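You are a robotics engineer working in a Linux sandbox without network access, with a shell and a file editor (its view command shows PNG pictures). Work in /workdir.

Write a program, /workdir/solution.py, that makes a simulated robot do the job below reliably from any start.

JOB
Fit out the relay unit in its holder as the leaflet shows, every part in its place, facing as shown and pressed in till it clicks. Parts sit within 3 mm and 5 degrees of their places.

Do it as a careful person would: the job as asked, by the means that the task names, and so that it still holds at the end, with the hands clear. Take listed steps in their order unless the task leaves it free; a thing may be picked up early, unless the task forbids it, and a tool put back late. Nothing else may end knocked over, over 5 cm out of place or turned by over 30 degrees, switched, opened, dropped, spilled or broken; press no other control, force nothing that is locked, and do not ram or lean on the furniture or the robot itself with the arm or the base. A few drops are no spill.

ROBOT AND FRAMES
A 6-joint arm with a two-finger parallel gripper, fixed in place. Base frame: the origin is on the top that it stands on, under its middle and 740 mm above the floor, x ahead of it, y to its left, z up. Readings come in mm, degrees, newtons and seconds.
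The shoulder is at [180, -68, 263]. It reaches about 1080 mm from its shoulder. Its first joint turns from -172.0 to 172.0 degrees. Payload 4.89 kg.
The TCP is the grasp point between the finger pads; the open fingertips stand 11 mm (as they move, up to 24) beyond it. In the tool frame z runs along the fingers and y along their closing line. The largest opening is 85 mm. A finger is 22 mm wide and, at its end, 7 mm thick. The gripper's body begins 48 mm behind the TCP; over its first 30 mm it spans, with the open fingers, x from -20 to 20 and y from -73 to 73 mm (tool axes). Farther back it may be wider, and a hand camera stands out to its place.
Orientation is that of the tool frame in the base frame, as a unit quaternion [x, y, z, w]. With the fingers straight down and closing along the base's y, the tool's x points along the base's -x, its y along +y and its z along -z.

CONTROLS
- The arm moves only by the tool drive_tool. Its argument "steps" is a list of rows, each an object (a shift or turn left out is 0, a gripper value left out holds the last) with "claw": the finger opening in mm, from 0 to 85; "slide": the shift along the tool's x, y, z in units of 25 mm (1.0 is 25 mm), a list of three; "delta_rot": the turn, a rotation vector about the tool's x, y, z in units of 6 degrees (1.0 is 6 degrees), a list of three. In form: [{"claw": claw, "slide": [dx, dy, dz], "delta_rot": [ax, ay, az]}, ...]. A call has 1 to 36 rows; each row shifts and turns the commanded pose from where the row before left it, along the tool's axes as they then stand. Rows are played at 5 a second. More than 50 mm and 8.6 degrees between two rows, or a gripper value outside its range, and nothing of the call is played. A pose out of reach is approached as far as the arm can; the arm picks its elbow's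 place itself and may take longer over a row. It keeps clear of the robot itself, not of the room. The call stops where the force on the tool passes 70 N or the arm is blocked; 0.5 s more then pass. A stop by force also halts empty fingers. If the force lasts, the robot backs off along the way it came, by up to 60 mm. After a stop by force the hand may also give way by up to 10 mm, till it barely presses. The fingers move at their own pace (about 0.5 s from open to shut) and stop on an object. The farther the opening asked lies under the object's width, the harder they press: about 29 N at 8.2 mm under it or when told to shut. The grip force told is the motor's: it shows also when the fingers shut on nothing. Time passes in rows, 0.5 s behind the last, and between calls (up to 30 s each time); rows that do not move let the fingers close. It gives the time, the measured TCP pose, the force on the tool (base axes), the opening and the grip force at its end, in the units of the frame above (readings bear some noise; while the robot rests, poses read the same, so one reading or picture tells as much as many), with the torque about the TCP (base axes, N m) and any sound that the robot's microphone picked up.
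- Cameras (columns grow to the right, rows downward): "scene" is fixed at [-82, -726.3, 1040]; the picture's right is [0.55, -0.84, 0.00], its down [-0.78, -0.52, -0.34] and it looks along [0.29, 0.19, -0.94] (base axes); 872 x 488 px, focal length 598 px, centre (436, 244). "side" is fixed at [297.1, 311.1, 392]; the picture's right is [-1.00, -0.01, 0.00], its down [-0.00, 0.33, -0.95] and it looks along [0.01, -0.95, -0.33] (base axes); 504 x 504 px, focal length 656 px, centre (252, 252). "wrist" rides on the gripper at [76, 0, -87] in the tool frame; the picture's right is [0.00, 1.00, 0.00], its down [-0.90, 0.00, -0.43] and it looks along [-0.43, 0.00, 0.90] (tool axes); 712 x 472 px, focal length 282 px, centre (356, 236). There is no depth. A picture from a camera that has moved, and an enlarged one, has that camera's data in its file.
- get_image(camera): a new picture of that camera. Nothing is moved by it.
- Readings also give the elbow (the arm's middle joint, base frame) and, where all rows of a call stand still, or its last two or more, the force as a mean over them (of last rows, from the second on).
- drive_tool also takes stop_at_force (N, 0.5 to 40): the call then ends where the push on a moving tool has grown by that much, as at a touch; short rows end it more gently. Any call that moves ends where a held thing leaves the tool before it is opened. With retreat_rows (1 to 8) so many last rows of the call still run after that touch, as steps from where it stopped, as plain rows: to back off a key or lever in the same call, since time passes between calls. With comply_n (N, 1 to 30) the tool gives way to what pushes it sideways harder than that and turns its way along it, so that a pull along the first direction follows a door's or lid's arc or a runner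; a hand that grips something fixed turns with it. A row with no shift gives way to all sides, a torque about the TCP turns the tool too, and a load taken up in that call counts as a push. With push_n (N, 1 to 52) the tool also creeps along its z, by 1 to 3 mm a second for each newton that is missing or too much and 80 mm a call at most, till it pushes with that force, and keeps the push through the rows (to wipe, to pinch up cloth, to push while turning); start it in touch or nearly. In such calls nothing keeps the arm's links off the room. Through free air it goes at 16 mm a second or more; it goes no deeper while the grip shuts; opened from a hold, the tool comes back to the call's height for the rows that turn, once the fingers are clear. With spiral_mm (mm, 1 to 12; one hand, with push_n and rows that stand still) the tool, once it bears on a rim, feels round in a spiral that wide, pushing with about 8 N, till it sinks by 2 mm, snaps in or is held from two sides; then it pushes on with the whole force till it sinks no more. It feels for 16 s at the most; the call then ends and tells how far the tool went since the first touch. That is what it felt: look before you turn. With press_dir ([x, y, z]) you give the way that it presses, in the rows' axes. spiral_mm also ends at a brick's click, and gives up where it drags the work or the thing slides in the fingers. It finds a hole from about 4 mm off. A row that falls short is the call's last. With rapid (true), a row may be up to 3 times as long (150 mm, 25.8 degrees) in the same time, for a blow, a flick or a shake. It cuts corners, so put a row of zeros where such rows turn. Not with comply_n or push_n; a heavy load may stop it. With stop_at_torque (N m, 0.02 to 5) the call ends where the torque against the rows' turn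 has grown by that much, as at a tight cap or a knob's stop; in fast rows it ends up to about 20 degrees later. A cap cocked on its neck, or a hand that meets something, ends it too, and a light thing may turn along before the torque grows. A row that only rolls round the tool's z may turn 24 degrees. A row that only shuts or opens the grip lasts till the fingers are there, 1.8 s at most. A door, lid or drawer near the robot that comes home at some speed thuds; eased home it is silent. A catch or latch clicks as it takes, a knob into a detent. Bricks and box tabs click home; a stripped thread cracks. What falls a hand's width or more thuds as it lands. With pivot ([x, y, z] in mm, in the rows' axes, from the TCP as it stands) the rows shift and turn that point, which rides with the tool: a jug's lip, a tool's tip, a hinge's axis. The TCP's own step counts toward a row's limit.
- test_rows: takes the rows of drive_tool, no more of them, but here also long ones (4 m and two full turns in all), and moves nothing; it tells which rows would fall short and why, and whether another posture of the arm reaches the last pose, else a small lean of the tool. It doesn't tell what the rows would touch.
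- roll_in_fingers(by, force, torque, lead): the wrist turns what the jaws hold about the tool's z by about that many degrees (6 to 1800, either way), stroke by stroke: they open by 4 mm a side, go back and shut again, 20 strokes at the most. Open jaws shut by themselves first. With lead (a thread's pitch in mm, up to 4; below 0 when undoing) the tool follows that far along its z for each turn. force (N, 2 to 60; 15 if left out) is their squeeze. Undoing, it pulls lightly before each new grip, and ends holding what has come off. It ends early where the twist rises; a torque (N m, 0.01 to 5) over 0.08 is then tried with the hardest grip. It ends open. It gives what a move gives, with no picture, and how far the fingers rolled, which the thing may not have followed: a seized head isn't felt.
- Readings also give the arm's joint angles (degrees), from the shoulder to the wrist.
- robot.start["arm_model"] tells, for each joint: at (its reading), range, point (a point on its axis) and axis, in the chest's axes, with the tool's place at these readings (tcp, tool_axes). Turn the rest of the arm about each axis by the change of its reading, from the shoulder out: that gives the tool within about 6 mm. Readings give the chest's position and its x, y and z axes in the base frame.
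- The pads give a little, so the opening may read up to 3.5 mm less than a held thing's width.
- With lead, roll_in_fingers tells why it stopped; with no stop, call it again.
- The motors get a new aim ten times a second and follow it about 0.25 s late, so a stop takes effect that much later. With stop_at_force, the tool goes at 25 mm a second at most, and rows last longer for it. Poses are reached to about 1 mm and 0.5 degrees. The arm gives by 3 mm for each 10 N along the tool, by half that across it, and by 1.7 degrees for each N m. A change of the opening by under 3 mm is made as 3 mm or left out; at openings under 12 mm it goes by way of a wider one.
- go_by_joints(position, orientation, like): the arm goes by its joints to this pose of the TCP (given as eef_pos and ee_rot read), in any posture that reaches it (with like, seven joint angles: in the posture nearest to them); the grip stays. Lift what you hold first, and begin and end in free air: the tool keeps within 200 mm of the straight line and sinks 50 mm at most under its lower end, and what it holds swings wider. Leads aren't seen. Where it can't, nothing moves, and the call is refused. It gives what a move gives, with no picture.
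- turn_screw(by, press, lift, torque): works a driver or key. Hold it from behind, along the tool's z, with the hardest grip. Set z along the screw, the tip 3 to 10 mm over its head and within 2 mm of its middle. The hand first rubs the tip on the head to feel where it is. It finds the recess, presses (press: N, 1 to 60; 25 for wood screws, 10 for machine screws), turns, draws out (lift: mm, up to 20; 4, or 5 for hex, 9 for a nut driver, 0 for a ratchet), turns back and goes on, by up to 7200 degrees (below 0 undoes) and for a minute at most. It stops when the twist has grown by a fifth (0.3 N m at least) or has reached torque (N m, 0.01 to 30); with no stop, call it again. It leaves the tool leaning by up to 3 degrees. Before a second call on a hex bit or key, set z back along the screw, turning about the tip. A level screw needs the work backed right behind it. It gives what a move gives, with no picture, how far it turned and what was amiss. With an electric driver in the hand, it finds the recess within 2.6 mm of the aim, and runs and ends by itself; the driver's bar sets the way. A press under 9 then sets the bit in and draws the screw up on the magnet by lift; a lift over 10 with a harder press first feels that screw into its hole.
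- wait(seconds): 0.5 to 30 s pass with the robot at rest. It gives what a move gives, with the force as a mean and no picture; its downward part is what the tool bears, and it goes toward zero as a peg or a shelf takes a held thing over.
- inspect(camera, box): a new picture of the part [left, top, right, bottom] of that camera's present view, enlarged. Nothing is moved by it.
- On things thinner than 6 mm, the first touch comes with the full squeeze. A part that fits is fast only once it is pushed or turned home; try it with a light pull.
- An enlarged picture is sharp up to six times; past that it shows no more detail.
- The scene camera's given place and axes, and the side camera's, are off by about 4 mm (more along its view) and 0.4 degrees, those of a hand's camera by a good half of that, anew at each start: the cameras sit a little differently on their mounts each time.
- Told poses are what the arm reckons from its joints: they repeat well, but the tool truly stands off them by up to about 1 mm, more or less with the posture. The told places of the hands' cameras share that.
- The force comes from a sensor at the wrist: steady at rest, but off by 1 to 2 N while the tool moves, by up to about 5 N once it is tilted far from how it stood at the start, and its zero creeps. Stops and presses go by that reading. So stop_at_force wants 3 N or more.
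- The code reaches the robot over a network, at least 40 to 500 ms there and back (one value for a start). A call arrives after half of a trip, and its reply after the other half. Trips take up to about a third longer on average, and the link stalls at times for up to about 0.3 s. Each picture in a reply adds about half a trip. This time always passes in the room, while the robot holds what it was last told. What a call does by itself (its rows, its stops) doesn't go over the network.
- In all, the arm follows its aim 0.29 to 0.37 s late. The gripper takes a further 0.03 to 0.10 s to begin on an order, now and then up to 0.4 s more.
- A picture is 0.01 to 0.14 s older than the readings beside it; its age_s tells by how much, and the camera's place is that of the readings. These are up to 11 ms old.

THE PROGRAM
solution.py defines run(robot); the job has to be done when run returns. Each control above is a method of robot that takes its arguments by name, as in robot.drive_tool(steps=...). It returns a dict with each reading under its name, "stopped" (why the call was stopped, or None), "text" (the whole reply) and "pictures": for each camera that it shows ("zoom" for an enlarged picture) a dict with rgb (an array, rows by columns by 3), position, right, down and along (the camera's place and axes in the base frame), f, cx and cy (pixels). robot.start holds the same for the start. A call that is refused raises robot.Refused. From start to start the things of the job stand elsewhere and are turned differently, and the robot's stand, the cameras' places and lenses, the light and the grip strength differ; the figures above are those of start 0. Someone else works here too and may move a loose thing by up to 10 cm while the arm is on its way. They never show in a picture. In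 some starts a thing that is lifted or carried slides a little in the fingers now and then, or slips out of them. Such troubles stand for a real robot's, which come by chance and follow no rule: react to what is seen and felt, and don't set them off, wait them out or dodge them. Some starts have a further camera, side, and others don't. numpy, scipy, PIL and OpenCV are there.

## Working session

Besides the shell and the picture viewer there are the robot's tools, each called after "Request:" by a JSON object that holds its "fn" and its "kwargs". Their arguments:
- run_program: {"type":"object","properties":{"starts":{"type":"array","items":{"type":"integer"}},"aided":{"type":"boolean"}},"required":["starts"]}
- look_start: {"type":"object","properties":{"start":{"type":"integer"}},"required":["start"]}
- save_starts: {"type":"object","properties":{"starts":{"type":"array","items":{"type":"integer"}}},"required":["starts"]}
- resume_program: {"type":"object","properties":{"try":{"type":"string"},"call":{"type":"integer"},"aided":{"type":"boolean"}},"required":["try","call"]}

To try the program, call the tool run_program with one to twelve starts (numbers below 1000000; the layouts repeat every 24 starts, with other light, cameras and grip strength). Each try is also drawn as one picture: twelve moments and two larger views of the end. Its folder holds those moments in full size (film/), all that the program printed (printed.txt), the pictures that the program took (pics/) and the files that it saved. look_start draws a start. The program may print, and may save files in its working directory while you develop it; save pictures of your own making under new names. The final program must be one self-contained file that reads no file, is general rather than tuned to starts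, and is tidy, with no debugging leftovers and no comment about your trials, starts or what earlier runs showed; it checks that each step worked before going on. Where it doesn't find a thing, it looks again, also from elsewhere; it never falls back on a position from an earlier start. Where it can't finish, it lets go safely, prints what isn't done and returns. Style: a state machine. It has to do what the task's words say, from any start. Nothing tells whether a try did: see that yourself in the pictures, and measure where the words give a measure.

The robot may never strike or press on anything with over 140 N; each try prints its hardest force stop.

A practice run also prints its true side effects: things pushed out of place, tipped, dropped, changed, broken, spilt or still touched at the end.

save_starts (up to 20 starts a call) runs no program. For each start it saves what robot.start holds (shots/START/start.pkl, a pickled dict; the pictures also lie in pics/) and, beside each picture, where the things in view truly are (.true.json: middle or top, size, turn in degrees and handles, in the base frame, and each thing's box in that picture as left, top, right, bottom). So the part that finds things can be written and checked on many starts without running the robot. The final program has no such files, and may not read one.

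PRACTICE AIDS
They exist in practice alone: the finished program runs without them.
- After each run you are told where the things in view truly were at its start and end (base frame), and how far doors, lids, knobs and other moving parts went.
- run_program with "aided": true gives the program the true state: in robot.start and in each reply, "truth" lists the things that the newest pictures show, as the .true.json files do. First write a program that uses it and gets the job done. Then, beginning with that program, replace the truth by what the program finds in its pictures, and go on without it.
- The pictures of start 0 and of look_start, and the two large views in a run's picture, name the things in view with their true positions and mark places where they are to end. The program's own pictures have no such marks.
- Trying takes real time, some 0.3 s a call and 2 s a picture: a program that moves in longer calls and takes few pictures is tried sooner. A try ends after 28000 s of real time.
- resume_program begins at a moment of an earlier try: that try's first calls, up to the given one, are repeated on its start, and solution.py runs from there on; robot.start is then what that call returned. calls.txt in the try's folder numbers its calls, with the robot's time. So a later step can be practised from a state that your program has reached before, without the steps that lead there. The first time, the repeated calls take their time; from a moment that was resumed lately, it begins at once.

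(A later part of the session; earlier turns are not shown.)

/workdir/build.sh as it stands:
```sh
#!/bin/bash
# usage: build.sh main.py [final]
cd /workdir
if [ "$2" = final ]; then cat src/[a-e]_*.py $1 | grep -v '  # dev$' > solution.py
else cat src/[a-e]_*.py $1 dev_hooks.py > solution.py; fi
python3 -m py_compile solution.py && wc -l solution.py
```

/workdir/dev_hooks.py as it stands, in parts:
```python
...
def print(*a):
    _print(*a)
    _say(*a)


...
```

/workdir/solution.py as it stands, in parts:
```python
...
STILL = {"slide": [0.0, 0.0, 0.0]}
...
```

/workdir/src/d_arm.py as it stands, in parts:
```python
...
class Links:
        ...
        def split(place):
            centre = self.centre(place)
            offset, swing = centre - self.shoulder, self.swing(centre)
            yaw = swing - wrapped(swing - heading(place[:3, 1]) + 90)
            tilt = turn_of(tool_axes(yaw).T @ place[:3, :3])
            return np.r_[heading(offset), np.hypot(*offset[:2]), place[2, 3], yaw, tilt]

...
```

Request:
{"fn": "run_program", "kwargs": {"starts": [7,8,10,11,13,14,15,16,18,19,21,22], "aided": true}}

```text
start 7: the program ran to its end; ended at 403 s after 284 calls; force stops 0; side effects: none; picture: runs/016_start7/film.png
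truly, at the start (base frame, mm): power relay middle [185.0, -303.0, 18.0], turned -93.0 degrees; power relay middle [199.0, -214.0, 18.0], turned -109.0 degrees; power relay middle [254.0, -314.0, 18.0], turned -85.0 degrees; power relay middle [268.0, -225.0, 18.0], turned -104.0 degrees; blade fuse middle [224.0, -794.0, 17.0], turned -102.0 degrees; blade fuse middle [214.0, -843.0, 17.0], turned -102.0 degrees; terminal block middle [285.0, -787.0, 16.0], turned -94.0 degrees; terminal block middle [266.0, -875.0, 16.0], turned -108.0 degrees; supply block middle [339.0, -799.0, 16.0], turned -110.0 degrees; processor module middle [321.0, -882.0, 13.0], turned -97.0 degrees; heat sink middle [390.0, -810.0, 17.0], turned -90.0 degrees; buzzer middle [372.0, -893.0, 14.0], turned -102.0 degrees; relay guard middle [337.0, -281.0, 21.0], turned -97.0 degrees; leaflet middle [536.0, -448.0, 133.0], turned -94.0 degrees; relay kit tray middle [266.0, -270.0, 6.0], turned -99.0 degrees; scrap tray middle [228.0, 100.0, 13.0], turned -90.0 degrees
truly, at the end (base frame, mm): power relay middle [310.0, -470.0, 34.0], turned -90.0 degrees; power relay middle [310.0, -534.0, 34.0], turned -90.0 degrees; power relay middle [310.0, -502.0, 35.0], turned -91.0 degrees; power relay middle [310.0, -566.0, 34.0], turned -90.0 degrees; blade fuse middle [264.0, -585.0, 30.0], turned -90.0 degrees; blade fuse middle [264.0, -549.0, 30.0], turned -90.0 degrees; terminal block middle [227.0, -476.0, 33.0], turned -90.0 degrees; terminal block middle [227.0, -531.0, 33.0], turned -90.0 degrees; supply block middle [227.0, -611.0, 33.0], turned -90.0 degrees; processor module middle [263.0, -487.0, 29.0], turned -90.0 degrees; heat sink middle [310.0, -626.0, 34.0], turned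 -90.0 degrees; buzzer middle [264.0, -632.0, 30.0], turned -93.0 degrees; relay guard middle [310.0, -518.0, 36.0], turned -90.0 degrees; relay unit middle [274.0, -550.0, 18.0], turned -90.0 degrees; leaflet middle [536.0, -448.0, 133.0], turned -94.0 degrees; relay kit tray middle [266.0, -270.0, 6.0], turned -99.0 degrees
X3 spiral [-1.25 -0.09  0.71 -0.06 -0.98 -0.27]

start 8: the program ran to its end; ended at 418 s after 296 calls; force stops 0; side effects: none; picture: runs/016_start8/film.png
truly, at the start (base frame, mm): power relay middle [184.0, -360.0, 18.0], turned -70.0 degrees; power relay middle [163.0, -272.0, 18.0], turned -86.0 degrees; power relay middle [252.0, -343.0, 18.0], turned -62.0 degrees; power relay middle [231.0, -256.0, 18.0], turned -81.0 degrees; blade fuse middle [145.0, -806.0, 17.0], turned -90.0 degrees; blade fuse middle [145.0, -856.0, 17.0], turned -90.0 degrees; terminal block middle [203.0, -786.0, 16.0], turned -82.0 degrees; terminal block middle [203.0, -876.0, 16.0], turned -96.0 degrees; supply block middle [258.0, -786.0, 16.0], turned -98.0 degrees; processor module middle [258.0, -871.0, 13.0], turned -85.0 degrees; heat sink middle [310.0, -786.0, 17.0], turned -78.0 degrees; buzzer middle [310.0, -871.0, 14.0], turned -90.0 degrees; relay guard middle [316.0, -281.0, 21.0], turned -74.0 degrees; relay unit middle [273.0, -550.0, 18.0], turned -90.0 degrees; fuse stand middle [145.0, -831.0, 9.0], turned -90.0 degrees
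truly, at the end (base frame, mm): power relay middle [309.0, -470.0, 34.0], turned -90.0 degrees; power relay middle [309.0, -534.0, 34.0], turned -90.0 degrees; power relay middle [309.0, -502.0, 34.0], turned -90.0 degrees; power relay middle [309.0, -566.0, 34.0], turned -90.0 degrees; blade fuse middle [263.0, -584.0, 30.0], turned -90.0 degrees; blade fuse middle [263.0, -549.0, 30.0], turned -90.0 degrees; terminal block middle [226.0, -475.0, 33.0], turned -90.0 degrees; terminal block middle [226.0, -530.0, 33.0], turned -90.0 degrees; supply block middle [226.0, -610.0, 33.0], turned -91.0 degrees; processor module middle [262.0, -486.0, 29.0], turned -90.0 degrees; heat sink middle [309.0, -626.0, 34.0], turned -90.0 degrees; buzzer middle [263.0, -632.0, 30.0], turned -91.0 degrees; relay guard middle [309.0, -518.0, 36.0], turned -90.0 degrees; relay unit middle [273.0, -550.0, 18.0], turned -90.0 degrees; leaflet middle [564.0, -575.0, 133.0], turned -92.0 degrees; relay kit tray middle [246.0, -298.0, 6.0], turned -76.0 degrees
F2, carry: stopped in row 5: the held thing left the tool; the commanded pose is now the measured one
F2, recover: the red fuse slipped from the fingers

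start 10: the program ran to its end; ended at 390 s after 277 calls; force stops 0; side effects: none; picture: runs/016_start10/film.png
truly, at the start (base frame, mm): power relay middle [200.0, -347.0, 18.0], turned -68.0 degrees; power relay middle [175.0, -260.0, 18.0], turned -84.0 degrees; power relay middle [267.0, -328.0, 18.0], turned -60.0 degrees; power relay middle [243.0, -241.0, 18.0], turned -79.0 degrees; blade fuse middle [166.0, -795.0, 17.0], turned -118.0 degrees; blade fuse middle [142.0, -839.0, 17.0], turned -118.0 degrees; terminal block middle [226.0, -804.0, 16.0], turned -110.0 degrees; terminal block middle [184.0, -884.0, 16.0], turned -124.0 degrees; supply block middle [275.0, -830.0, 16.0], turned -126.0 degrees; processor module middle [235.0, -905.0, 13.0], turned -113.0 degrees; heat sink middle [321.0, -854.0, 17.0], turned -106.0 degrees; buzzer middle [281.0, -929.0, 14.0], turned -118.0 degrees; relay guard middle [329.0, -263.0, 21.0], turned -72.0 degrees; relay unit middle [273.0, -550.0, 18.0], turned -90.0 degrees; fuse stand middle [154.0, -817.0, 9.0], turned -118.0 degrees
truly, at the end (base frame, mm): power relay middle [309.0, -470.0, 34.0], turned -90.0 degrees; power relay middle [309.0, -534.0, 34.0], turned -90.0 degrees; power relay middle [309.0, -502.0, 34.0], turned -90.0 degrees; power relay middle [309.0, -566.0, 34.0], turned -90.0 degrees; blade fuse middle [263.0, -585.0, 30.0], turned -90.0 degrees; blade fuse middle [263.0, -548.0, 30.0], turned -90.0 degrees; terminal block middle [226.0, -475.0, 33.0], turned -90.0 degrees; terminal block middle [226.0, -530.0, 33.0], turned -90.0 degrees; supply block middle [226.0, -610.0, 33.0], turned -90.0 degrees; processor module middle [262.0, -486.0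, 29.0], turned -91.0 degrees; heat sink middle [309.0, -626.0, 34.0], turned -90.0 degrees; buzzer middle [263.0, -632.0, 30.0], turned -90.0 degrees; relay guard middle [309.0, -518.0, 36.0], turned -90.0 degrees; relay unit middle [273.0, -550.0, 18.0], turned -90.0 degrees; leaflet middle [560.0, -643.0, 133.0], turned -84.0 degrees; relay kit tray middle [260.0, -283.0, 6.0], turned -74.0 degrees

start 11: the program ran to its end; ended at 494 s after 281 calls; force stops 0; side effects: none; picture: runs/016_start11/film.png
truly, at the start (base frame, mm): power relay middle [194.0, -375.0, 18.0], turned -95.0 degrees; power relay middle [211.0, -287.0, 18.0], turned -111.0 degrees; power relay middle [263.0, -388.0, 18.0], turned -87.0 degrees; power relay middle [280.0, -300.0, 18.0], turned -106.0 degrees; blade fuse middle [225.0, -843.0, 17.0], turned -96.0 degrees; blade fuse middle [220.0, -893.0, 17.0], turned -96.0 degrees; terminal block middle [284.0, -829.0, 16.0], turned -88.0 degrees; terminal block middle [275.0, -919.0, 16.0], turned -102.0 degrees; supply block middle [339.0, -835.0, 16.0], turned -104.0 degrees; processor module middle [330.0, -919.0, 13.0], turned -91.0 degrees; heat sink middle [391.0, -840.0, 17.0], turned -84.0 degrees; buzzer middle [382.0, -924.0, 14.0], turned -96.0 degrees; relay guard middle [347.0, -359.0, 21.0], turned -99.0 degrees; relay unit middle [273.0, -600.0, 18.0], turned -90.0 degrees; relay kit tray middle [276.0, -345.0, 6.0], turned -101.0 degrees; fuse stand middle [222.0, -868.0, 9.0], turned -96.0 degrees
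truly, at the end (base frame, mm): power relay middle [309.0, -520.0, 34.0], turned -90.0 degrees; power relay middle [309.0, -584.0, 34.0], turned -90.0 degrees; power relay middle [309.0, -552.0, 34.0], turned -89.0 degrees; power relay middle [310.0, -616.0, 34.0], turned -90.0 degrees; blade fuse middle [264.0, -634.0, 30.0], turned -90.0 degrees; blade fuse middle [263.0, -598.0, 30.0], turned -90.0 degrees; terminal block middle [226.0, -525.0, 33.0], turned -90.0 degrees; terminal block middle [226.0, -580.0, 33.0], turned -90.0 degrees; supply block middle [227.0, -660.0, 33.0], turned -90.0 degrees; processor module middle [262.0, -536.0, 29.0], turned -90.0 degrees; heat sink middle [310.0, -676.0, 34.0], turned -90.0 degrees; buzzer middle [264.0, -682.0, 30.0], turned -90.0 degrees; relay guard middle [309.0, -568.0, 36.0], turned -90.0 degrees; relay unit middle [273.0, -600.0, 18.0], turned -90.0 degrees; relay kit tray middle [276.0, -345.0, 6.0], turned -101.0 degrees; leaflet middle [581.0, -654.0, 133.0], turned -91.0 degrees

start 13: the program ran to its end; ended at 392 s after 276 calls; force stops 0; side effects: none; picture: runs/016_start13/film.png
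truly, at the start (base frame, mm): power relay middle [154.0, -340.0, 18.0], turned -89.0 degrees; power relay middle [162.0, -250.0, 18.0], turned -105.0 degrees; power relay middle [224.0, -346.0, 18.0], turned -81.0 degrees; power relay middle [232.0, -257.0, 18.0], turned -100.0 degrees; blade fuse middle [158.0, -813.0, 17.0], turned -118.0 degrees; blade fuse middle [134.0, -857.0, 17.0], turned -118.0 degrees; terminal block middle [218.0, -823.0, 16.0], turned -110.0 degrees; terminal block middle [175.0, -902.0, 16.0], turned -124.0 degrees; supply block middle [267.0, -849.0, 16.0], turned -126.0 degrees; processor module middle [226.0, -924.0, 13.0], turned -113.0 degrees; heat sink middle [312.0, -873.0, 17.0], turned -106.0 degrees; buzzer middle [272.0, -948.0, 14.0], turned -118.0 degrees; relay guard middle [305.0, -308.0, 21.0], turned -93.0 degrees; leaflet middle [531.0, -530.0, 133.0], turned -91.0 degrees; relay kit tray middle [233.0, -302.0, 6.0], turned -95.0 degrees
truly, at the end (base frame, mm): power relay middle [310.0, -521.0, 34.0], turned -90.0 degrees; power relay middle [309.0, -585.0, 34.0], turned -91.0 degrees; power relay middle [309.0, -553.0, 34.0], turned -91.0 degrees; power relay middle [309.0, -617.0, 34.0], turned -90.0 degrees; blade fuse middle [263.0, -634.0, 30.0], turned -90.0 degrees; blade fuse middle [263.0, -598.0, 30.0], turned -90.0 degrees; terminal block middle [227.0, -525.0, 33.0], turned -89.0 degrees; terminal block middle [226.0, -580.0, 33.0], turned -90.0 degrees; supply block middle [226.0, -660.0, 33.0], turned -90.0 degrees; processor module middle [262.0, -536.0, 29.0], turned -90.0 degrees; heat sink middle [309.0, -677.0, 34.0], turned -90.0 degrees; buzzer middle [263.0, -682.0, 30.0], turned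 -88.0 degrees; relay guard middle [309.0, -569.0, 36.0], turned -90.0 degrees; relay unit middle [273.0, -600.0, 18.0], turned -90.0 degrees; leaflet middle [531.0, -530.0, 133.0], turned -91.0 degrees; relay kit tray middle [233.0, -302.0, 6.0], turned -95.0 degrees

start 14: the program ran to its end; ended at 448 s after 280 calls; force stops 0; side effects: none; picture: runs/016_start14/film.png
truly, at the start (base frame, mm): power relay middle [219.0, -356.0, 18.0], turned -61.0 degrees; power relay middle [185.0, -272.0, 18.0], turned -77.0 degrees; power relay middle [284.0, -329.0, 18.0], turned -53.0 degrees; power relay middle [249.0, -246.0, 18.0], turned -72.0 degrees; blade fuse middle [117.0, -871.0, 17.0], turned -100.0 degrees; blade fuse middle [108.0, -920.0, 17.0], turned -100.0 degrees; terminal block middle [178.0, -862.0, 16.0], turned -92.0 degrees; terminal block middle [162.0, -950.0, 16.0], turned -106.0 degrees; supply block middle [232.0, -872.0, 16.0], turned -108.0 degrees; processor module middle [217.0, -955.0, 13.0], turned -95.0 degrees; heat sink middle [283.0, -881.0, 17.0], turned -88.0 degrees; buzzer middle [268.0, -964.0, 14.0], turned -100.0 degrees; relay guard middle [338.0, -258.0, 21.0], turned -65.0 degrees; relay kit tray middle [271.0, -285.0, 6.0], turned -67.0 degrees; relay unit middle [273.0, -600.0, 18.0], turned -90.0 degrees; leaflet middle [513.0, -674.0, 133.0], turned -80.0 degrees
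truly, at the end (base frame, mm): power relay middle [309.0, -520.0, 34.0], turned -90.0 degrees; power relay middle [309.0, -584.0, 34.0], turned -90.0 degrees; power relay middle [309.0, -552.0, 34.0], turned -90.0 degrees; power relay middle [309.0, -616.0, 34.0], turned -90.0 degrees; blade fuse middle [263.0, -634.0, 30.0], turned -90.0 degrees; blade fuse middle [263.0, -598.0, 30.0], turned -91.0 degrees; terminal block middle [226.0, -525.0, 33.0], turned -90.0 degrees; terminal block middle [226.0, -580.0, 33.0], turned -90.0 degrees; supply block middle [226.0, -660.0, 33.0], turned -90.0 degrees; processor module middle [262.0, -536.0, 29.0], turned -90.0 degrees; heat sink middle [309.0, -676.0, 34.0], turned -90.0 degrees; buzzer middle [263.0, -682.0, 30.0], turned -92.0 degrees; relay guard middle [309.0, -568.0, 36.0], turned -90.0 degrees; relay unit middle [273.0, -600.0, 18.0], turned -90.0 degrees; leaflet middle [513.0, -674.0, 133.0], turned -80.0 degrees; relay kit tray middle [271.0, -285.0, 6.0], turned -67.0 degrees

start 15: the program ran to its end; ended at 378 s after 280 calls; force stops 0; side effects: none; picture: runs/016_start15/film.png
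truly, at the start (base frame, mm): power relay middle [200.0, -329.0, 18.0], turned -84.0 degrees; power relay middle [199.0, -239.0, 18.0], turned -100.0 degrees; power relay middle [270.0, -328.0, 18.0], turned -76.0 degrees; power relay middle [269.0, -238.0, 18.0], turned -95.0 degrees; blade fuse middle [193.0, -780.0, 17.0], turned -100.0 degrees; blade fuse middle [185.0, -829.0, 17.0], turned -100.0 degrees; terminal block middle [254.0, -770.0, 16.0], turned -92.0 degrees; terminal block middle [239.0, -859.0, 16.0], turned -106.0 degrees; supply block middle [308.0, -779.0, 16.0], turned -108.0 degrees; processor module middle [294.0, -863.0, 13.0], turned -95.0 degrees; heat sink middle [359.0, -788.0, 17.0], turned -88.0 degrees; buzzer middle [345.0, -872.0, 14.0], turned -100.0 degrees; relay guard middle [346.0, -283.0, 21.0], turned -88.0 degrees; relay kit tray middle [274.0, -283.0, 6.0], turned -90.0 degrees
truly, at the end (base frame, mm): power relay middle [310.0, -470.0, 34.0], turned -91.0 degrees; power relay middle [310.0, -534.0, 34.0], turned -91.0 degrees; power relay middle [310.0, -502.0, 34.0], turned -92.0 degrees; power relay middle [309.0, -566.0, 34.0], turned -90.0 degrees; blade fuse middle [263.0, -584.0, 30.0], turned -91.0 degrees; blade fuse middle [263.0, -548.0, 30.0], turned -90.0 degrees; terminal block middle [227.0, -474.0, 33.0], turned -90.0 degrees; terminal block middle [226.0, -529.0, 33.0], turned -89.0 degrees; supply block middle [226.0, -609.0, 33.0], turned -91.0 degrees; processor module middle [263.0, -486.0, 29.0], turned -90.0 degrees; heat sink middle [309.0, -626.0, 34.0], turned -90.0 degrees; buzzer middle [263.0, -632.0, 30.0], turned -91.0 degrees; relay guard middle [310.0, -518.0, 36.0], turned -90.0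 degrees; relay unit middle [273.0, -550.0, 18.0], turned -90.0 degrees; relay kit tray middle [274.0, -283.0, 6.0], turned -90.0 degrees; leaflet middle [569.0, -653.0, 133.0], turned -91.0 degrees
X3 spiral [-1.38  0.31  0.29  0.35 -0.35 -0.28]

start 16: the program ran to its end; ended at 435 s after 280 calls; force stops 0; side effects: none; picture: runs/016_start16/film.png
truly, at the start (base frame, mm): power relay middle [170.0, -331.0, 18.0], turned -80.0 degrees; power relay middle [163.0, -241.0, 18.0], turned -96.0 degrees; power relay middle [239.0, -326.0, 18.0], turned -72.0 degrees; power relay middle [233.0, -236.0, 18.0], turned -91.0 degrees; blade fuse middle [210.0, -842.0, 17.0], turned -78.0 degrees; blade fuse middle [221.0, -891.0, 17.0], turned -78.0 degrees; terminal block middle [263.0, -810.0, 16.0], turned -70.0 degrees; terminal block middle [282.0, -898.0, 16.0], turned -84.0 degrees; supply block middle [316.0, -798.0, 16.0], turned -86.0 degrees; processor module middle [334.0, -881.0, 13.0], turned -73.0 degrees; heat sink middle [367.0, -787.0, 17.0], turned -66.0 degrees; buzzer middle [385.0, -870.0, 14.0], turned -78.0 degrees; relay guard middle [313.0, -276.0, 21.0], turned -84.0 degrees; relay unit middle [273.0, -550.0, 18.0], turned -90.0 degrees
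truly, at the end (base frame, mm): power relay middle [310.0, -470.0, 34.0], turned -90.0 degrees; power relay middle [310.0, -534.0, 34.0], turned -90.0 degrees; power relay middle [310.0, -502.0, 34.0], turned -90.0 degrees; power relay middle [310.0, -566.0, 34.0], turned -90.0 degrees; blade fuse middle [264.0, -584.0, 30.0], turned -90.0 degrees; blade fuse middle [264.0, -548.0, 30.0], turned -90.0 degrees; terminal block middle [227.0, -475.0, 33.0], turned -90.0 degrees; terminal block middle [227.0, -530.0, 33.0], turned -90.0 degrees; supply block middle [227.0, -610.0, 33.0], turned -90.0 degrees; processor module middle [263.0, -486.0, 29.0], turned -90.0 degrees; heat sink middle [309.0, -626.0, 34.0], turned -90.0 degrees; buzzer middle [263.0, -632.0, 30.0], turned -91.0 degrees; relay guard middle [310.0, -518.0, 36.0], turned -90.0 degrees; relay unit middle [274.0, -550.0, 18.0], turned -90.0 degrees; leaflet middle [556.0, -479.0, 133.0], turned -84.0 degrees; relay kit tray middle [241.0, -281.0, 6.0], turned -86.0 degrees

start 18: the program ran to its end; ended at 376 s after 279 calls; force stops 0; side effects: none; picture: runs/016_start18/film.png
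truly, at the start (base frame, mm): power relay middle [177.0, -329.0, 18.0], turned -84.0 degrees; power relay middle [177.0, -239.0, 18.0], turned -100.0 degrees; power relay middle [247.0, -329.0, 18.0], turned -76.0 degrees; power relay middle [247.0, -239.0, 18.0], turned -95.0 degrees; blade fuse middle [111.0, -767.0, 17.0], turned -122.0 degrees; blade fuse middle [85.0, -809.0, 17.0], turned -122.0 degrees; terminal block middle [171.0, -781.0, 16.0], turned -114.0 degrees; terminal block middle [123.0, -857.0, 16.0], turned -128.0 degrees; supply block middle [218.0, -810.0, 16.0], turned -130.0 degrees; processor module middle [172.0, -882.0, 13.0], turned -117.0 degrees; heat sink middle [262.0, -838.0, 17.0], turned -110.0 degrees; buzzer middle [216.0, -910.0, 14.0], turned -122.0 degrees; relay guard middle [324.0, -284.0, 21.0], turned -88.0 degrees; leaflet middle [553.0, -431.0, 133.0], turned -88.0 degrees; relay unit middle [273.0, -550.0, 18.0], turned -90.0 degrees; relay kit tray middle [252.0, -284.0, 6.0], turned -90.0 degrees
truly, at the end (base frame, mm): power relay middle [310.0, -470.0, 34.0], turned -90.0 degrees; power relay middle [310.0, -534.0, 34.0], turned -90.0 degrees; power relay middle [310.0, -502.0, 34.0], turned -90.0 degrees; power relay middle [310.0, -566.0, 34.0], turned -90.0 degrees; blade fuse middle [264.0, -584.0, 30.0], turned -90.0 degrees; blade fuse middle [264.0, -548.0, 30.0], turned -90.0 degrees; terminal block middle [227.0, -475.0, 33.0], turned -90.0 degrees; terminal block middle [227.0, -530.0, 33.0], turned -89.0 degrees; supply block middle [227.0, -610.0, 33.0], turned -90.0 degrees; processor module middle [263.0, -486.0, 29.0], turned -90.0 degrees; heat sink middle [310.0, -626.0, 34.0], turned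 -90.0 degrees; buzzer middle [264.0, -632.0, 30.0], turned -90.0 degrees; relay guard middle [310.0, -518.0, 36.0], turned -90.0 degrees; relay unit middle [274.0, -550.0, 18.0], turned -90.0 degrees; leaflet middle [553.0, -431.0, 133.0], turned -88.0 degrees; relay kit tray middle [252.0, -284.0, 6.0], turned -90.0 degrees

start 19: the program ran to its end; ended at 397 s after 277 calls; force stops 0; side effects: none; picture: runs/016_start19/film.png
truly, at the start (base frame, mm): power relay middle [164.0, -269.0, 18.0], turned -102.0 degrees; power relay middle [192.0, -183.0, 18.0], turned -118.0 degrees; power relay middle [230.0, -291.0, 18.0], turned -94.0 degrees; power relay middle [258.0, -205.0, 18.0], turned -113.0 degrees; blade fuse middle [110.0, -855.0, 17.0], turned -74.0 degrees; blade fuse middle [124.0, -903.0, 17.0], turned -74.0 degrees; terminal block middle [161.0, -820.0, 16.0], turned -66.0 degrees; terminal block middle [185.0, -907.0, 16.0], turned -80.0 degrees; supply block middle [214.0, -805.0, 16.0], turned -82.0 degrees; processor module middle [236.0, -887.0, 13.0], turned -69.0 degrees; heat sink middle [264.0, -791.0, 17.0], turned -62.0 degrees; buzzer middle [287.0, -873.0, 14.0], turned -74.0 degrees; relay guard middle [317.0, -272.0, 21.0], turned -106.0 degrees; fuse stand middle [117.0, -879.0, 9.0], turned -74.0 degrees
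truly, at the end (base frame, mm): power relay middle [309.0, -470.0, 34.0], turned -89.0 degrees; power relay middle [309.0, -534.0, 34.0], turned -90.0 degrees; power relay middle [309.0, -502.0, 34.0], turned -90.0 degrees; power relay middle [309.0, -566.0, 34.0], turned -90.0 degrees; blade fuse middle [263.0, -585.0, 30.0], turned -90.0 degrees; blade fuse middle [263.0, -549.0, 31.0], turned -90.0 degrees; terminal block middle [226.0, -476.0, 33.0], turned -90.0 degrees; terminal block middle [226.0, -531.0, 33.0], turned -90.0 degrees; supply block middle [226.0, -611.0, 33.0], turned -90.0 degrees; processor module middle [262.0, -486.0, 29.0], turned -90.0 degrees; heat sink middle [309.0, -626.0, 34.0], turned -90.0 degrees; buzzer middle [263.0, -632.0, 30.0], turned -91.0 degrees; relay guard middle [309.0, -518.0, 36.0], turned -90.0 degrees; relay unit middle [273.0, -550.0, 18.0], turned -90.0 degrees; leaflet middle [564.0, -488.0, 133.0], turned -89.0 degrees; relay kit tray middle [249.0, -250.0, 6.0], turned -108.0 degrees

start 21: the program ran to its end; ended at 271 s after 141 calls; force stops 0; side effects: none; picture: runs/016_start21/film.png
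truly, at the start (base frame, mm): power relay middle [167.0, -288.0, 18.0], turned -96.0 degrees; power relay middle [186.0, -200.0, 18.0], turned -112.0 degrees; power relay middle [236.0, -302.0, 18.0], turned -88.0 degrees; power relay middle [255.0, -214.0, 18.0], turned -107.0 degrees; blade fuse middle [208.0, -785.0, 17.0], turned -112.0 degrees; blade fuse middle [189.0, -831.0, 17.0], turned -112.0 degrees; terminal block middle [269.0, -789.0, 16.0], turned -104.0 degrees; terminal block middle [235.0, -872.0, 16.0], turned -118.0 degrees; supply block middle [320.0, -810.0, 16.0], turned -120.0 degrees; processor module middle [287.0, -888.0, 13.0], turned -107.0 degrees; heat sink middle [368.0, -829.0, 17.0], turned -100.0 degrees; buzzer middle [335.0, -908.0, 14.0], turned -112.0 degrees; relay guard middle [321.0, -275.0, 21.0], turned -100.0 degrees; leaflet middle [561.0, -496.0, 133.0], turned -83.0 degrees
truly, at the end (base frame, mm): power relay middle [310.0, -470.0, 34.0], turned -91.0 degrees; power relay middle [310.0, -534.0, 34.0], turned -91.0 degrees; power relay middle [310.0, -502.0, 34.0], turned -90.0 degrees; power relay middle [310.0, -566.0, 34.0], turned -89.0 degrees; blade fuse middle [208.0, -785.0, 17.0], turned -112.0 degrees; blade fuse middle [138.0, -872.0, 7.0], turned -118.0 degrees; terminal block middle [269.0, -789.0, 16.0], turned -104.0 degrees; terminal block middle [235.0, -872.0, 16.0], turned -118.0 degrees; supply block middle [320.0, -810.0, 16.0], turned -120.0 degrees; processor module middle [263.0, -486.0, 29.0], turned -90.0 degrees; heat sink middle [368.0, -829.0, 17.0], turned -100.0 degrees; buzzer middle [335.0, -908.0, 14.0], turned -112.0 degrees; relay guard middle [321.0, -275.0, 21.0], turned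 -100.0 degrees; fuse stand middle [198.0, -808.0, 9.0], turned -112.0 degrees; small parts tray middle [272.0, -839.0, 6.0], turned -112.0 degrees; relay unit middle [274.0, -550.0, 18.0], turned -90.0 degrees
F1, carry: stopped in row 5: the held thing left the tool; the commanded pose is now the measured one
F1, recover: the yellow fuse slipped from the fingers
F1, choose: no way to grasp the yellow fuse
Not done: yellow fuse at F1, red fuse at F2, buzzer at B1, heat sink at U2, terminal block at X1, terminal block at X2, supply block at X3, relay guard at rails

start 22: the program ran to its end; ended at 454 s after 281 calls; force stops 0; side effects: none; picture: runs/016_start22/film.png
truly, at the start (base frame, mm): power relay middle [183.0, -338.0, 18.0], turned -81.0 degrees; power relay middle [179.0, -248.0, 18.0], turned -97.0 degrees; power relay middle [253.0, -335.0, 18.0], turned -73.0 degrees; power relay middle [249.0, -245.0, 18.0], turned -92.0 degrees; blade fuse middle [219.0, -814.0, 17.0], turned -95.0 degrees; blade fuse middle [215.0, -864.0, 17.0], turned -95.0 degrees; terminal block middle [279.0, -799.0, 16.0], turned -87.0 degrees; terminal block middle [271.0, -889.0, 16.0], turned -101.0 degrees; supply block middle [334.0, -804.0, 16.0], turned -103.0 degrees; processor module middle [326.0, -889.0, 13.0], turned -90.0 degrees; heat sink middle [386.0, -809.0, 17.0], turned -83.0 degrees; buzzer middle [378.0, -894.0, 14.0], turned -95.0 degrees; relay guard middle [328.0, -286.0, 21.0], turned -85.0 degrees; relay kit tray middle [256.0, -290.0, 6.0], turned -87.0 degrees; leaflet middle [575.0, -526.0, 133.0], turned -89.0 degrees; relay unit middle [273.0, -550.0, 18.0], turned -90.0 degrees
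truly, at the end (base frame, mm): power relay middle [310.0, -470.0, 34.0], turned -89.0 degrees; power relay middle [310.0, -534.0, 34.0], turned -89.0 degrees; power relay middle [310.0, -502.0, 35.0], turned -90.0 degrees; power relay middle [310.0, -566.0, 34.0], turned -90.0 degrees; blade fuse middle [264.0, -584.0, 30.0], turned -90.0 degrees; blade fuse middle [264.0, -548.0, 30.0], turned -90.0 degrees; terminal block middle [227.0, -475.0, 33.0], turned -90.0 degrees; terminal block middle [227.0, -530.0, 33.0], turned -90.0 degrees; supply block middle [227.0, -610.0, 33.0], turned -91.0 degrees; processor module middle [263.0, -486.0, 29.0], turned -90.0 degrees; heat sink middle [310.0, -626.0, 34.0], turned -90.0 degrees; buzzer middle [264.0, -632.0, 30.0], turned -91.0 degrees; relay guard middle [310.0, -518.0, 36.0], turned -90.0 degrees; relay unit middle [274.0, -550.0, 18.0], turned -90.0 degrees; leaflet middle [575.0, -526.0, 133.0], turned -89.0 degrees; relay kit tray middle [256.0, -290.0, 6.0], turned -87.0 degrees
```

```bash
cd /workdir && cat > stats.py <<'E'
import sys,re,glob,numpy as np
for d in sorted(sum([glob.glob(f'runs/{a}*') for a in sys.argv[1:]],[])):
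    step=''; out=[]
    for l in open(d+'/trace.txt'):
        if l.startswith('>>'): step=l.split()[-1]
        nums=lambda: [float(x) for x in re.findall(r'-?\d+\.?\d*',l)]
        if l.startswith('held'):
            n=nums()
            if np.abs(n[1:4]).max()>1.0 or np.abs(n[4:7]).max()>2 or n[0]<0.55: out.append(f'{step} {l.strip()}')
        if l.startswith('hover'):
            n=nums()
            if np.abs(n[1:4]).max()>2.0 or n[0]<0.6: out.append(f'{step} {l.strip()}')
        if l.startswith('at '):
            n=nums()
            if np.abs(n[1:4]).max()>1.0 or n[0]<0.6: out.append(f'{step} {l.strip()}')
        if l.startswith('push 45') or l.startswith('push 35') or l.startswith('tamp') or 'spiral [' in l: out.append(f'{step} {l.strip()}')
    print(d); [print('   ',re.sub(' +',' ',o)) for o in out]
E
python3 stats.py 014 015 016
```

```text
runs/014_start1
    U1 held 0.53 0.41 [0.13 0.28 0.47 0.76 0.3 0.33]
    U1 held 0.52 0.43 [-0.07 0.05 0.06 -0.23 -0.12 -0.08]
    F1 held 0.22 0.14 [-0.04 -0.02 0.04 0.03 -0.11 -0.12]
    F1 held 0.05 0.04 [-0.5 0. -0.48 -0. -0.15 0. ]
    F2 held 0.4 0.23 [ 0.06 0.15 -0.25 -0.05 -0.31 0.15]
    F2 held 0.42 0.28 [ 0.07 0.11 -0.13 -0.04 -0.34 0.19]
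    X2 held 0.47 0.37 [ 1.64 -0.07 -2.04 0.07 0.24 0.28]
    X2 held 0.55 0.44 [ 1.61 -0.09 -1.8 -0.79 1.28 0.24]
    X2 held 0.55 0.45 [ 0.86 0.1 -1.58 -0.39 -2.03 -0.03]
    X2 held 0.72 0.66 [-1.4 -0. 2.24 0.65 -0.82 0.21]
runs/014_start2
    F1 held 0.49 0.35 [ 0.17 -0.34 1.21 0.08 2.12 -0.13]
    F1 held 0.51 0.45 [ 0.11 -0.07 -0.21 0.04 0.27 -0.11]
    F2 held 0.49 0.21 [ 0.11 -0.3 0.02 0.06 -0.24 -0.05]
    F2 held 0.46 0.27 [ 0.07 -0.06 -0.03 0. 0.17 0.08]
    U2 hover 0.85 [ 2.86 -0.76 -0.47 0.02 -0.61 0.44]
    rails at 0.57 [ 0. 0.03 0.31 -0.01 0.14 -0.1 ] tool off [ 0.1 -0.38 0.74 -0.02 0.32 -0.15]
runs/015_start12
    K4 at 0.59 [-0.13 0.14 0.12 0. 0.04 0.09] tool off [ 0.07 0.09 0.14 -0.19 0.09 0.01]
    F2 held 0.96 [ 0.3 -0.3 -0.3] [ 0.1 3.5 -0.2]
    F2 held 0.81 [ 0.4 -0.3 -0.1] [ 0.1 4.1 -0.1]
    B1 at 0.01 [ 0.04 -0.27 0. 0. 0. -0.04] tool off [-0.43 0.8 0.1 -0.3 -0.24 -0.28]
    B1 hover 0.0 [10.54 8.63 -0.01 -0. 0. -0.33]
runs/015_start17
    X2 held 0.73 [-0.2 0.2 0.1] [-0.5 -2.1 0.6]
    rails hover 0.45 [0.32 2.53 0.62 0.03 0.08 0.07]
runs/015_start20
runs/015_start3
runs/015_start4
runs/015_start5
    K4 held 0.97 [0.1 0.1 3.3] [ 0.2 0.8 -0.3]
    K4 held 1.0 [0.1 0.1 3.4] [ 0.2 0.3 -0.3]
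runs/015_start6
    K1 hover 0.96 [-1.42 3.45 -0.03 -0.17 -0.13 0.96]
    K2 hover 0.91 [-0.96 2.45 0.08 -0.12 -0.3 0.33]
    K3 hover 0.95 [-1.49 2.91 0.01 -0.17 0.03 -0.28]
    K3 held 0.97 [-1.8 0.1 2.9] [ 0.5 -0.9 -0.7]
    K4 at 0.58 [ 0.21 0.74 0.16 -0.1 0.07 0.07] tool off [ 0.39 -0.4 0.66 0.11 0.02 0.27]
    U1 held 0.94 [0.4 0.4 1.9] [0.1 1.3 0.2]
    U1 held 0.97 [0.5 0.4 1.8] [0.1 1.3 0.1]
    F1 hover 0.93 [-0.85 2.26 0. -0.04 0.04 -0.23]
    F2 hover 0.91 [-0.35 2.38 0.14 -0.07 0.04 0.16]
    U2 hover 0.65 [ 4.66 1.54 -0.81 0.01 0.01 0.43]
    U2 hover 0.88 [-4.21 0.01 0.24 -0.05 0.27 -0.11]
    X2 held 0.89 [ 0.2 0.3 -0.3] [0.2 2.4 0.8]
    rails hover 0.13 [ -6.96 -10.82 0.02 0.02 -0. -6.09]
runs/015_start9
    U2 hover 0.92 [-2.16 -0.14 -0.61 0. -0.59 0.17]
    rails held 0.85 [ 0. -0.5 1.9] [ 0.1 -0.3 -0.4]
    rails held 0.92 [ 0.1 -0.4 1.5] [ 0.1 0. -0.3]
runs/016_start10
    K4 held 0.94 [ 0. -0.5 1.8] [ 0. 0.3 -0.2]
    K4 held 0.94 [ 0. -0.5 1.9] [-0. 0.4 -0.2]
    U2 held 0.94 [0. 0.1 3.8] [-0.1 -0.1 0.2]
    U2 held 0.94 [0.1 0. 3.7] [-0.1 -0.1 0.2]
    X2 held 0.89 [ 0.2 -0.3 -0.1] [ 0.6 2.3 -0.7]
runs/016_start11
    K2 held 0.93 [0.1 0.6 2.3] [-0.2 -0.9 0.4]
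    K2 held 0.88 [0. 0.3 2.4] [-0.5 -1.1 1.2]
    K4 held 0.97 [0.1 0.1 2.5] [-0.1 0.5 -0. ]
    K4 held 0.97 [0.1 0.1 2.5] [-0.2 0.4 -0.2]
    X1 held 0.93 [0.2 0.1 2.4] [0.4 1.4 0.7]
runs/016_start13
runs/016_start14
    K4 held 0.96 [0. 0.5 1.8] [-0.1 0.1 0.3]
    K4 held 0.98 [0. 0.5 1.7] [-0.1 0.2 0.3]
runs/016_start15
    K2 push 35 [-0.38 0.41 -0.69 0.06 0.14 0.29]
    X3 X3 spiral [-1.38 0.31 0.29 0.35 -0.35 -0.28]
runs/016_start16
    K3 held 0.9 [-1. -0.3 3.2] [-0.3 -0.7 -0.9]
    K3 held 0.95 [-0.9 -0.6 3.1] [ 0.5 -0.8 -0.2]
    rails held 0.82 [-0. -0.5 1.2] [-0.5 0.3 -0. ]
runs/016_start18
    K4 at 0.59 [ 0.01 -0.22 0.1 0.08 0.02 -0.05] tool off [ 0.33 0.8 -0.03 -0.12 -0.18 0.16]
    U2 hover 0.91 [-2.24 -0.71 -0.31 0.08 -1.08 -0.09]
    rails held 0.8 [ 0. -0.6 1.5] [-0.2 0.7 -0. ]
runs/016_start19
    K4 at 0.59 [-0.32 -0.09 0.12 0.03 -0.03 0.06] tool off [-0.56 0.09 0.23 -0.09 -0.08 -0.08]
    F1 held 0.9 [0.3 0. 0. ] [-0. 3. -0.1]
    F1 held 0.74 [-0.5 0.1 0.4] [-0.5 -5.2 0.3]
    rails at 0.53 [-0.15 0.25 0.18 0.17 0.08 0.02] tool off [-0.56 0.54 0.11 -0.2 0.2 0.06]
runs/016_start21
    K4 at 0.58 [ 0.1 -0. 0.15 0.04 -0.05 -0.1 ] tool off [ 0.7 -0.25 -0.44 0.1 -0.27 -0.32]
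runs/016_start22
    rails held 0.81 [ 0. -0.1 1.9] [-0.2 -0.5 -0.2]
runs/016_start7
    X2 held 0.94 [ 0.1 -0.1 -0.1] [ 0.4 2.2 -0.4]
    X3 X3 spiral [-1.25 -0.09 0.71 -0.06 -0.98 -0.27]
runs/016_start8
    U2 hover 0.94 [ 3.06 -0.35 -0.31 0.02 -1.7 -0.16]
    X3 held 0.94 [-0.1 -0.1 0.2] [ 0.1 -2.2 -0.4]
    X3 held 0.93 [-0.1 -0. 0.3] [ 0.1 -2.2 -0.7]
    rails held 0.78 [-0. -0.2 5.1] [ 0.2 0.8 -0.4]
    rails held 0.84 [ 0.1 -0.2 4.7] [ 0.3 0.3 -0.5]
```

```bash
cd /workdir && grep -A22 ">> ALIGN X3" runs/016_start7/trace.txt | cut -c1-200; grep -B8 -A3 "F2, carry" runs/016_start8/trace.txt | cut -c1-200;  grep -E "^(search|close|grasp red)" runs/016_start8/trace.txt | cut -c1-300
```

```text
>> ALIGN X3
    [251] pic 67 wrist f945 (1.3s)
held 0.86 [-0.   0.1  0.3] [-0.1 -0.3 -0.2]
board 0.97 [-0.32 -0.58  0.04 -0.    0.   -0.04]
    [252] drive_tool 5  t354.7 p[226.7, -609.5, 69.2] F[-0.2, 0.6, 0.5] op16.8/42.9  (1.8s)
    [253] pic 68 wrist f1030 (1.0s)
held 0.88 [-0.   0.1  0.3] [ 0.  -0.4 -0.3]
board 0.98 [ 0.09  0.1  -0.04 -0.    0.   -0.01]
    [254] drive_tool 2  t356.6 p[226.1, -609.7, 64.7] F[-0.1, 0.6, 0.5] op16.8/42.7  (2.5s)
    [255] drive_tool 2  t357.8 p[226.1, -609.8, 65.5] F[-0.5, 0.6, 0.4] op16.8/42.9  (1.6s)
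>> PRESS X3
    [256] drive_tool 12 {'stop_at_force': 4} t360.1 p[226.8, -609.9, 59.3] F[-0.5, 0.3, 1.3] op16.8/42.9 stopped in row 9: the force on the tool changed by as much as was asked; the commanded pos (2.6
touch [ 0.17  0.24  5.01  0.18 -0.18 -0.16]
    [257] drive_tool 5 {'push_n': 15, 'press_dir': [-0.0, -0.0, 1.0]} t361.9 p[226.7, -610.0, 59.2] F[-1.2, 5.4, 15.0] op16.8/43.0  (3.1s)
push 15 [ 0.27  0.21  4.91  0.29 -0.18 -0.16]
    [258] drive_tool 5 {'push_n': 25, 'press_dir': [-0.0, -0.0, 1.0]} t363.6 p[226.6, -609.9, 59.0] F[-1.8, 8.8, 24.6] op16.8/43.0  (3.0s)
push 25 [ 0.24  0.11  4.71  0.29 -0.3  -0.16]
    [259] drive_tool 5 {'push_n': 25, 'press_dir': [-0.0, -0.0, 1.0], 'spiral_mm': 4} t366.0 p[226.6, -608.0, 55.0] F[-0.2, -1.4, 2.0] op16.8/43.0 the tool went since the first touch: [0.0, 1.9, -4.0]
X3 spiral [-1.25 -0.09  0.71 -0.06 -0.98 -0.27]
>> RELEASE X3
    [260] drive_tool 5 {'push_n': 2, 'press_dir': [-0.01, 0.01, 1.0]} t367.7 p[226.6, -608.0, 55.0] F[-0.2, -0.1, 0.8] op16.8/42.6  (3.4s)
    [261] drive_tool 3  t369.2 p[226.6, -607.9, 55.0] F[-0.2, 0.2, 0.4] op22.8/0.1  (1.3s)
    [262] drive_tool 2  t370.4 p[226.6, -608.0, 89.4] F[-0.1, 0.3, -0.5] op22.8/0.1  (1.1s)
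>> GRASP F2
    [150] drive_tool 4  t208.5 p[145.9, -806.0, 64.7] F[-0.2, 0.2, 0.0] op12.7/0.1  (1.8s)
    [151] drive_tool 5 {'stop_at_force': 8} t210.4 p[145.3, -805.5, 40.5] F[-0.1, 0.4, 0.3] op12.7/0.0  (1.7s)
    [152] pic 41 wrist f1703 (1.2s)
at 0.9 [-0.06 -0.23 -0.   -0.02  0.01 -0.07] tool off [ 0.15 -0.48 -0.21  0.42 -0.15 -0.1 ]
    [153] drive_tool 3  t212.1 p[145.3, -805.4, 40.4] F[0.0, 0.3, 0.2] op5.2/41.5  (2.2s)
>> CARRY F2
    [154] drive_tool 13  t213.6 p[161.7, -782.3, 92.9] F[-0.6, 0.1, 0.5] op0.0/35.1 stopped in row 5: the held thing left the tool; the commanded pose is now the measured one (1.7s)
F2, carry: stopped in row 5: the held thing left the tool; the commanded pose is now the measured one
>> RECOVER F2
    [155] drive_tool 3  t214.9 p[161.9, -782.2, 92.9] F[-0.5, -0.3, 0.4] op0.0/35.3  (1.1s)
LOST t: 214.9
grasp red fuse [ 145.68 -804.18    6.87    0.29   -0.22  -90.15] pitch 0 0 yaw -90 w 5.4 z [-0.    0.   32.93]
search [(0.87, array([ 145.55, -803.92,    7.11,    0.44,   -0.22,  -89.23])), (0.86, array([ 145.56, -803.89,    7.12,    0.43,   -0.2 ,  -89.11])), (0.86, array([ 145.56, -803.9 ,    7.09,    0.42,   -0.2 ,  -89.11])), (0.86, array([ 145.  , -805.08,    4.07,    0.43,   -0.24,  -88.93]))]
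close 0.87 [ 145.3  -803.87    7.36    0.38   -0.11  -89.99]
grasp red fuse [ 145.3  -803.87    7.36    0.38   -0.11  -89.99] pitch 0 0 yaw -90 w 5.4 z [-0.    0.   32.93]
```

```bash
cd /workdir && cat > stats2.py <<'E'
import sys,re,glob,numpy as np,collections
np.set_printoptions(precision=2,suppress=True,linewidth=200)
T=collections.defaultdict(lambda: collections.defaultdict(list))
for d in sorted(sum([glob.glob(f'runs/{a}*') for a in sys.argv[1:]],[])):
    step=''; last=None
    for l in open(d+'/trace.txt'):
        if l.startswith('>>'): step=l.split()[-1]
        n=[float(x) for x in re.findall(r'-?\d+\.?\d*',l)]
        if l.startswith('touch'): T[step]['touch'].append(n[:6]); last=n[:6]
        if l.startswith('push'): last=n[1:7]
        if l.startswith('seated'): T[step]['seated'].append(n[1:7]); T[step]['end'].append(last)
        if l.startswith('grasp'): T[step]['g'].append(re.findall(r'pitch (.*) z',l)[0])
for s,v in T.items():
    print(s,collections.Counter((g.split()[0],g.split()[-1]) for g in v['g']).most_common(4))
    for k in ('touch','end','seated'):
        a=np.array(v[k]); print('   ',k,np.median(a,0),'sd',a.std(0))
E
python3 stats2.py 015 016
```

```text
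K1 [(('0', '12.6'), 19), (('5', '12.6'), 1)]
    touch [-0.01  0.11  6.07  0.08  0.04  0.04] sd [0.35 0.31 0.5  0.17 0.18 0.19]
    end [ 0.27  0.11 -0.5   0.03  0.12  0.1 ] sd [0.36 0.31 0.45 0.14 0.16 0.2 ]
    seated [ 0.21 -0.3   1.1   0.71  0.18  0.17] sd [0.4  0.18 0.67 0.54 0.31 0.39]
K2 [(('0', '12.6'), 20)]
    touch [-0.04  0.05  6.69  0.06 -0.06  0.05] sd [0.2  0.27 0.89 0.11 0.19 0.22]
    end [0.28 0.11 0.06 0.06 0.04 0.08] sd [0.37 0.31 0.73 0.13 0.22 0.21]
    seated [ 0.07 -0.18  1.1   0.51  0.06  0.11] sd [0.4  0.17 0.56 0.49 0.38 0.61]
K3 [(('30', '12.6'), 4), (('10', '12.6'), 4), (('20', '25.0'), 3), (('25', '12.6'), 3)]
    touch [ 0.06  0.15  6.55 -0.14 -0.03 -0.02] sd [0.29 0.16 1.19 0.23 0.19 0.24]
    end [ 0.25  0.15  0.04 -0.27  0.17 -0.06] sd [0.36 0.17 1.37 0.19 0.25 0.23]
    seated [ 0.06 -0.16  1.77  0.27  0.13 -0.19] sd [0.12 0.2  0.73 0.4  0.27 0.47]
K4 [(('0', '12.6'), 8), (('5', '12.6'), 4), (('15', '12.6'), 4), (('10', '12.6'), 3)]
    touch [-0.1   0.21  6.5  -0.06  0.06  0.04] sd [0.27 0.24 1.04 0.15 0.19 0.19]
    end [ 0.06  0.2  -0.3  -0.09  0.07  0.04] sd [0.26 0.26 0.66 0.16 0.2  0.2 ]
    seated [-0.04 -0.3   1.48  0.46  0.06  0.11] sd [0.31 0.18 0.74 0.6  0.74 0.31]
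U1 [(('-5', '21.0'), 8), (('0', '21.0'), 6), (('-10', '21.0'), 4), (('-15', '21.0'), 2)]
    touch [ 0.02 -0.05  8.3   0.03 -0.02  0.04] sd [0.26 0.23 1.18 0.14 0.17 0.22]
    end [ 0.06  0.03  0.03  0.05 -0.22  0.04] sd [0.34 0.23 0.74 0.14 0.17 0.19]
    seated [-0.4  -0.12  0.64 -0.18 -0.02 -0.08] sd [0.22 0.25 0.66 0.27 0.2  0.28]
F1 [(('0', '5.4'), 15), (('-5', '5.4'), 5)]
    touch [0.2  0.07 6.6  0.06 0.04 0.01] sd [0.37 0.4  1.   0.15 0.19 0.19]
    end [ 0.24  0.1  -0.45  0.   -0.07 -0.02] sd [0.28 0.39 0.59 0.14 0.2  0.19]
    seated [-0.11 -0.01 -0.22 -0.08 -0.07  0.  ] sd [0.08 0.21 0.48 0.22 0.16 0.62]
F2 [(('0', '5.4'), 19)]
    touch [ 0.17 -0.04  5.89  0.04  0.06 -0.04] sd [0.27 0.27 0.99 0.19 0.24 0.14]
    end [ 0.03  0.05 -0.61  0.04  0.08 -0.04] sd [0.26 0.29 0.33 0.17 0.24 0.14]
    seated [-0.22  0.04 -0.09  0.01 -0.06  0.11] sd [0.08 0.16 0.26 0.15 0.25 0.27]
B1 [(('0', '23.0'), 6), (('-20', '23.0'), 3), (('-5', '23.0'), 3), (('-15', '23.0'), 3)]
    touch [0.11 0.1  2.62 0.04 0.   0.07] sd [0.3  0.26 1.13 0.18 0.17 0.19]
    end [ 0.27  0.15  0.16  0.05 -0.16  0.1 ] sd [0.24 0.21 0.18 0.22 0.32 0.21]
    seated [-0.28 -0.2   0.74  0.01 -0.26  0.  ] sd [0.28 0.23 0.26 0.25 0.24 0.11]
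U2 [(('0', '24.0'), 12), (('1', '24.0'), 3), (('-1', '24.0'), 2), (('-5', '24.0'), 2)]
    touch [ 0.2   0.    1.08  0.01 -0.05  0.  ] sd [0.29 0.3  0.69 0.17 0.18 0.16]
    end [ 0.29  0.05 -0.34 -0.04 -0.11  0.04] sd [0.31 0.22 0.58 0.13 0.19 0.13]
    seated [-0.08 -0.01  0.08 -0.03 -0.4   0.01] sd [0.15 0.22 0.14 0.08 0.21 0.1 ]
X1 [(('0', '14.9'), 18)]
    touch [ 0.04  0.07  3.5   0.01 -0.04  0.02] sd [0.21 0.19 1.27 0.2  0.19 0.13]
    end [ 0.04 -0.04  0.12 -0.04  0.14  0.01] sd [0.27 0.2  0.3  0.13 0.28 0.15]
    seated [-0.52 -0.07  1.27 -0.01 -0.31  0.01] sd [0.18 0.12 0.23 0.13 0.31 0.29]
X2 [(('-5', '14.9'), 8), (('0', '14.9'), 7), (('-10', '14.9'), 2), (('-15', '14.9'), 1)]
    touch [ 0.25 -0.03  1.84  0.06 -0.01 -0.04] sd [0.29 0.29 1.37 0.18 0.18 0.17]
    end [ 0.28 -0.07  0.    0.01  0.04 -0.02] sd [0.33 0.21 0.36 0.18 0.25 0.16]
    seated [-0.51 -0.04  1.17 -0.08 -0.27  0.15] sd [0.22 0.17 0.33 0.3  0.26 0.43]
X3 [(('0', '16.8'), 11), (('0', '14.9'), 7)]
    touch [ 0.19 -0.    1.88  0.05 -0.01 -0.01] sd [0.26 0.35 1.6  0.2  0.19 0.14]
    end [0.23 0.04 0.19 0.04 0.04 0.06] sd [0.25 0.25 1.46 0.22 0.21 0.14]
    seated [-0.31 -0.73  1.62 -0.05 -0.17  0.  ] sd [0.44 0.46 0.3  0.53 0.25 0.32]
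rails [(('0', '44.8'), 18)]
    touch [ 0.33  0.06  1.58  0.09 -0.13  0.06] sd [0.29 0.31 0.97 0.16 0.17 0.2 ]
    end [ 0.38 -0.04  0.06  0.19  0.04  0.01] sd [0.35 0.27 0.76 0.19 0.25 0.17]
    seated [0.17 0.03 0.34 0.12 0.29 0.03] sd [0.41 0.23 0.41 0.08 0.31 0.22]
```

```bash
cd /workdir && grep -B4 -A1 "F1, carry" runs/016_start21/trace.txt | cut -c1-200; sed -n 128,136p runs/016_start21/calls.txt | cut -c1-200; cp solution.py v/sol016.py; cat > x_lift.py <<'E'


def run(robot):
    robot.start.setdefault("arm_model", None)
    print(sorted(robot.start))
    def look():
        robot.inspect(camera="wrist", box=[296, 240, 416, 320])
    look()
    for k in range(12):
        r = robot.drive_tool(steps=[{"slide": [0, 0, -0.1 if k < 6 else -0.3]}, STILL])
        print(k, r["eef_pos"], r["force"], r["opening"], r["gripper_force"], r["stopped"], r.get("heard"))
        look()
        if r["opening"] < 2:
            break
E
./build.sh x_lift.py
```

```text
at 0.92 [ 0.16 -0.11 -0.02  0.01 -0.02 -0.05] tool off [ 0.73 -0.07 -0.41 -0.13 -0.13  0.  ]
    [132] drive_tool 3  t248.0 p[189.1, -830.9, 40.8] F[0.6, -0.4, 1.2] op5.2/25.6  (2.9s)
>> CARRY F1
    [133] drive_tool 15  t249.9 p[200.0, -806.3, 93.1] F[-0.3, -0.4, 0.7] op0.0/22.3 stopped in row 5: the held thing left the tool; the commanded pose is now the measured one (2.6s)
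F1, carry: stopped in row 5: the held thing left the tool; the commanded pose is now the measured one
>> RECOVER F1
128 240.3 s inspect
129 242.8 s drive_tool
130 245.2 s drive_tool
131 245.7 s inspect
132 248.0 s drive_tool
133 249.9 s drive_tool
134 251.6 s drive_tool
135 252.2 s test_rows
136 258.1 s drive_tool
1155 solution.py
```

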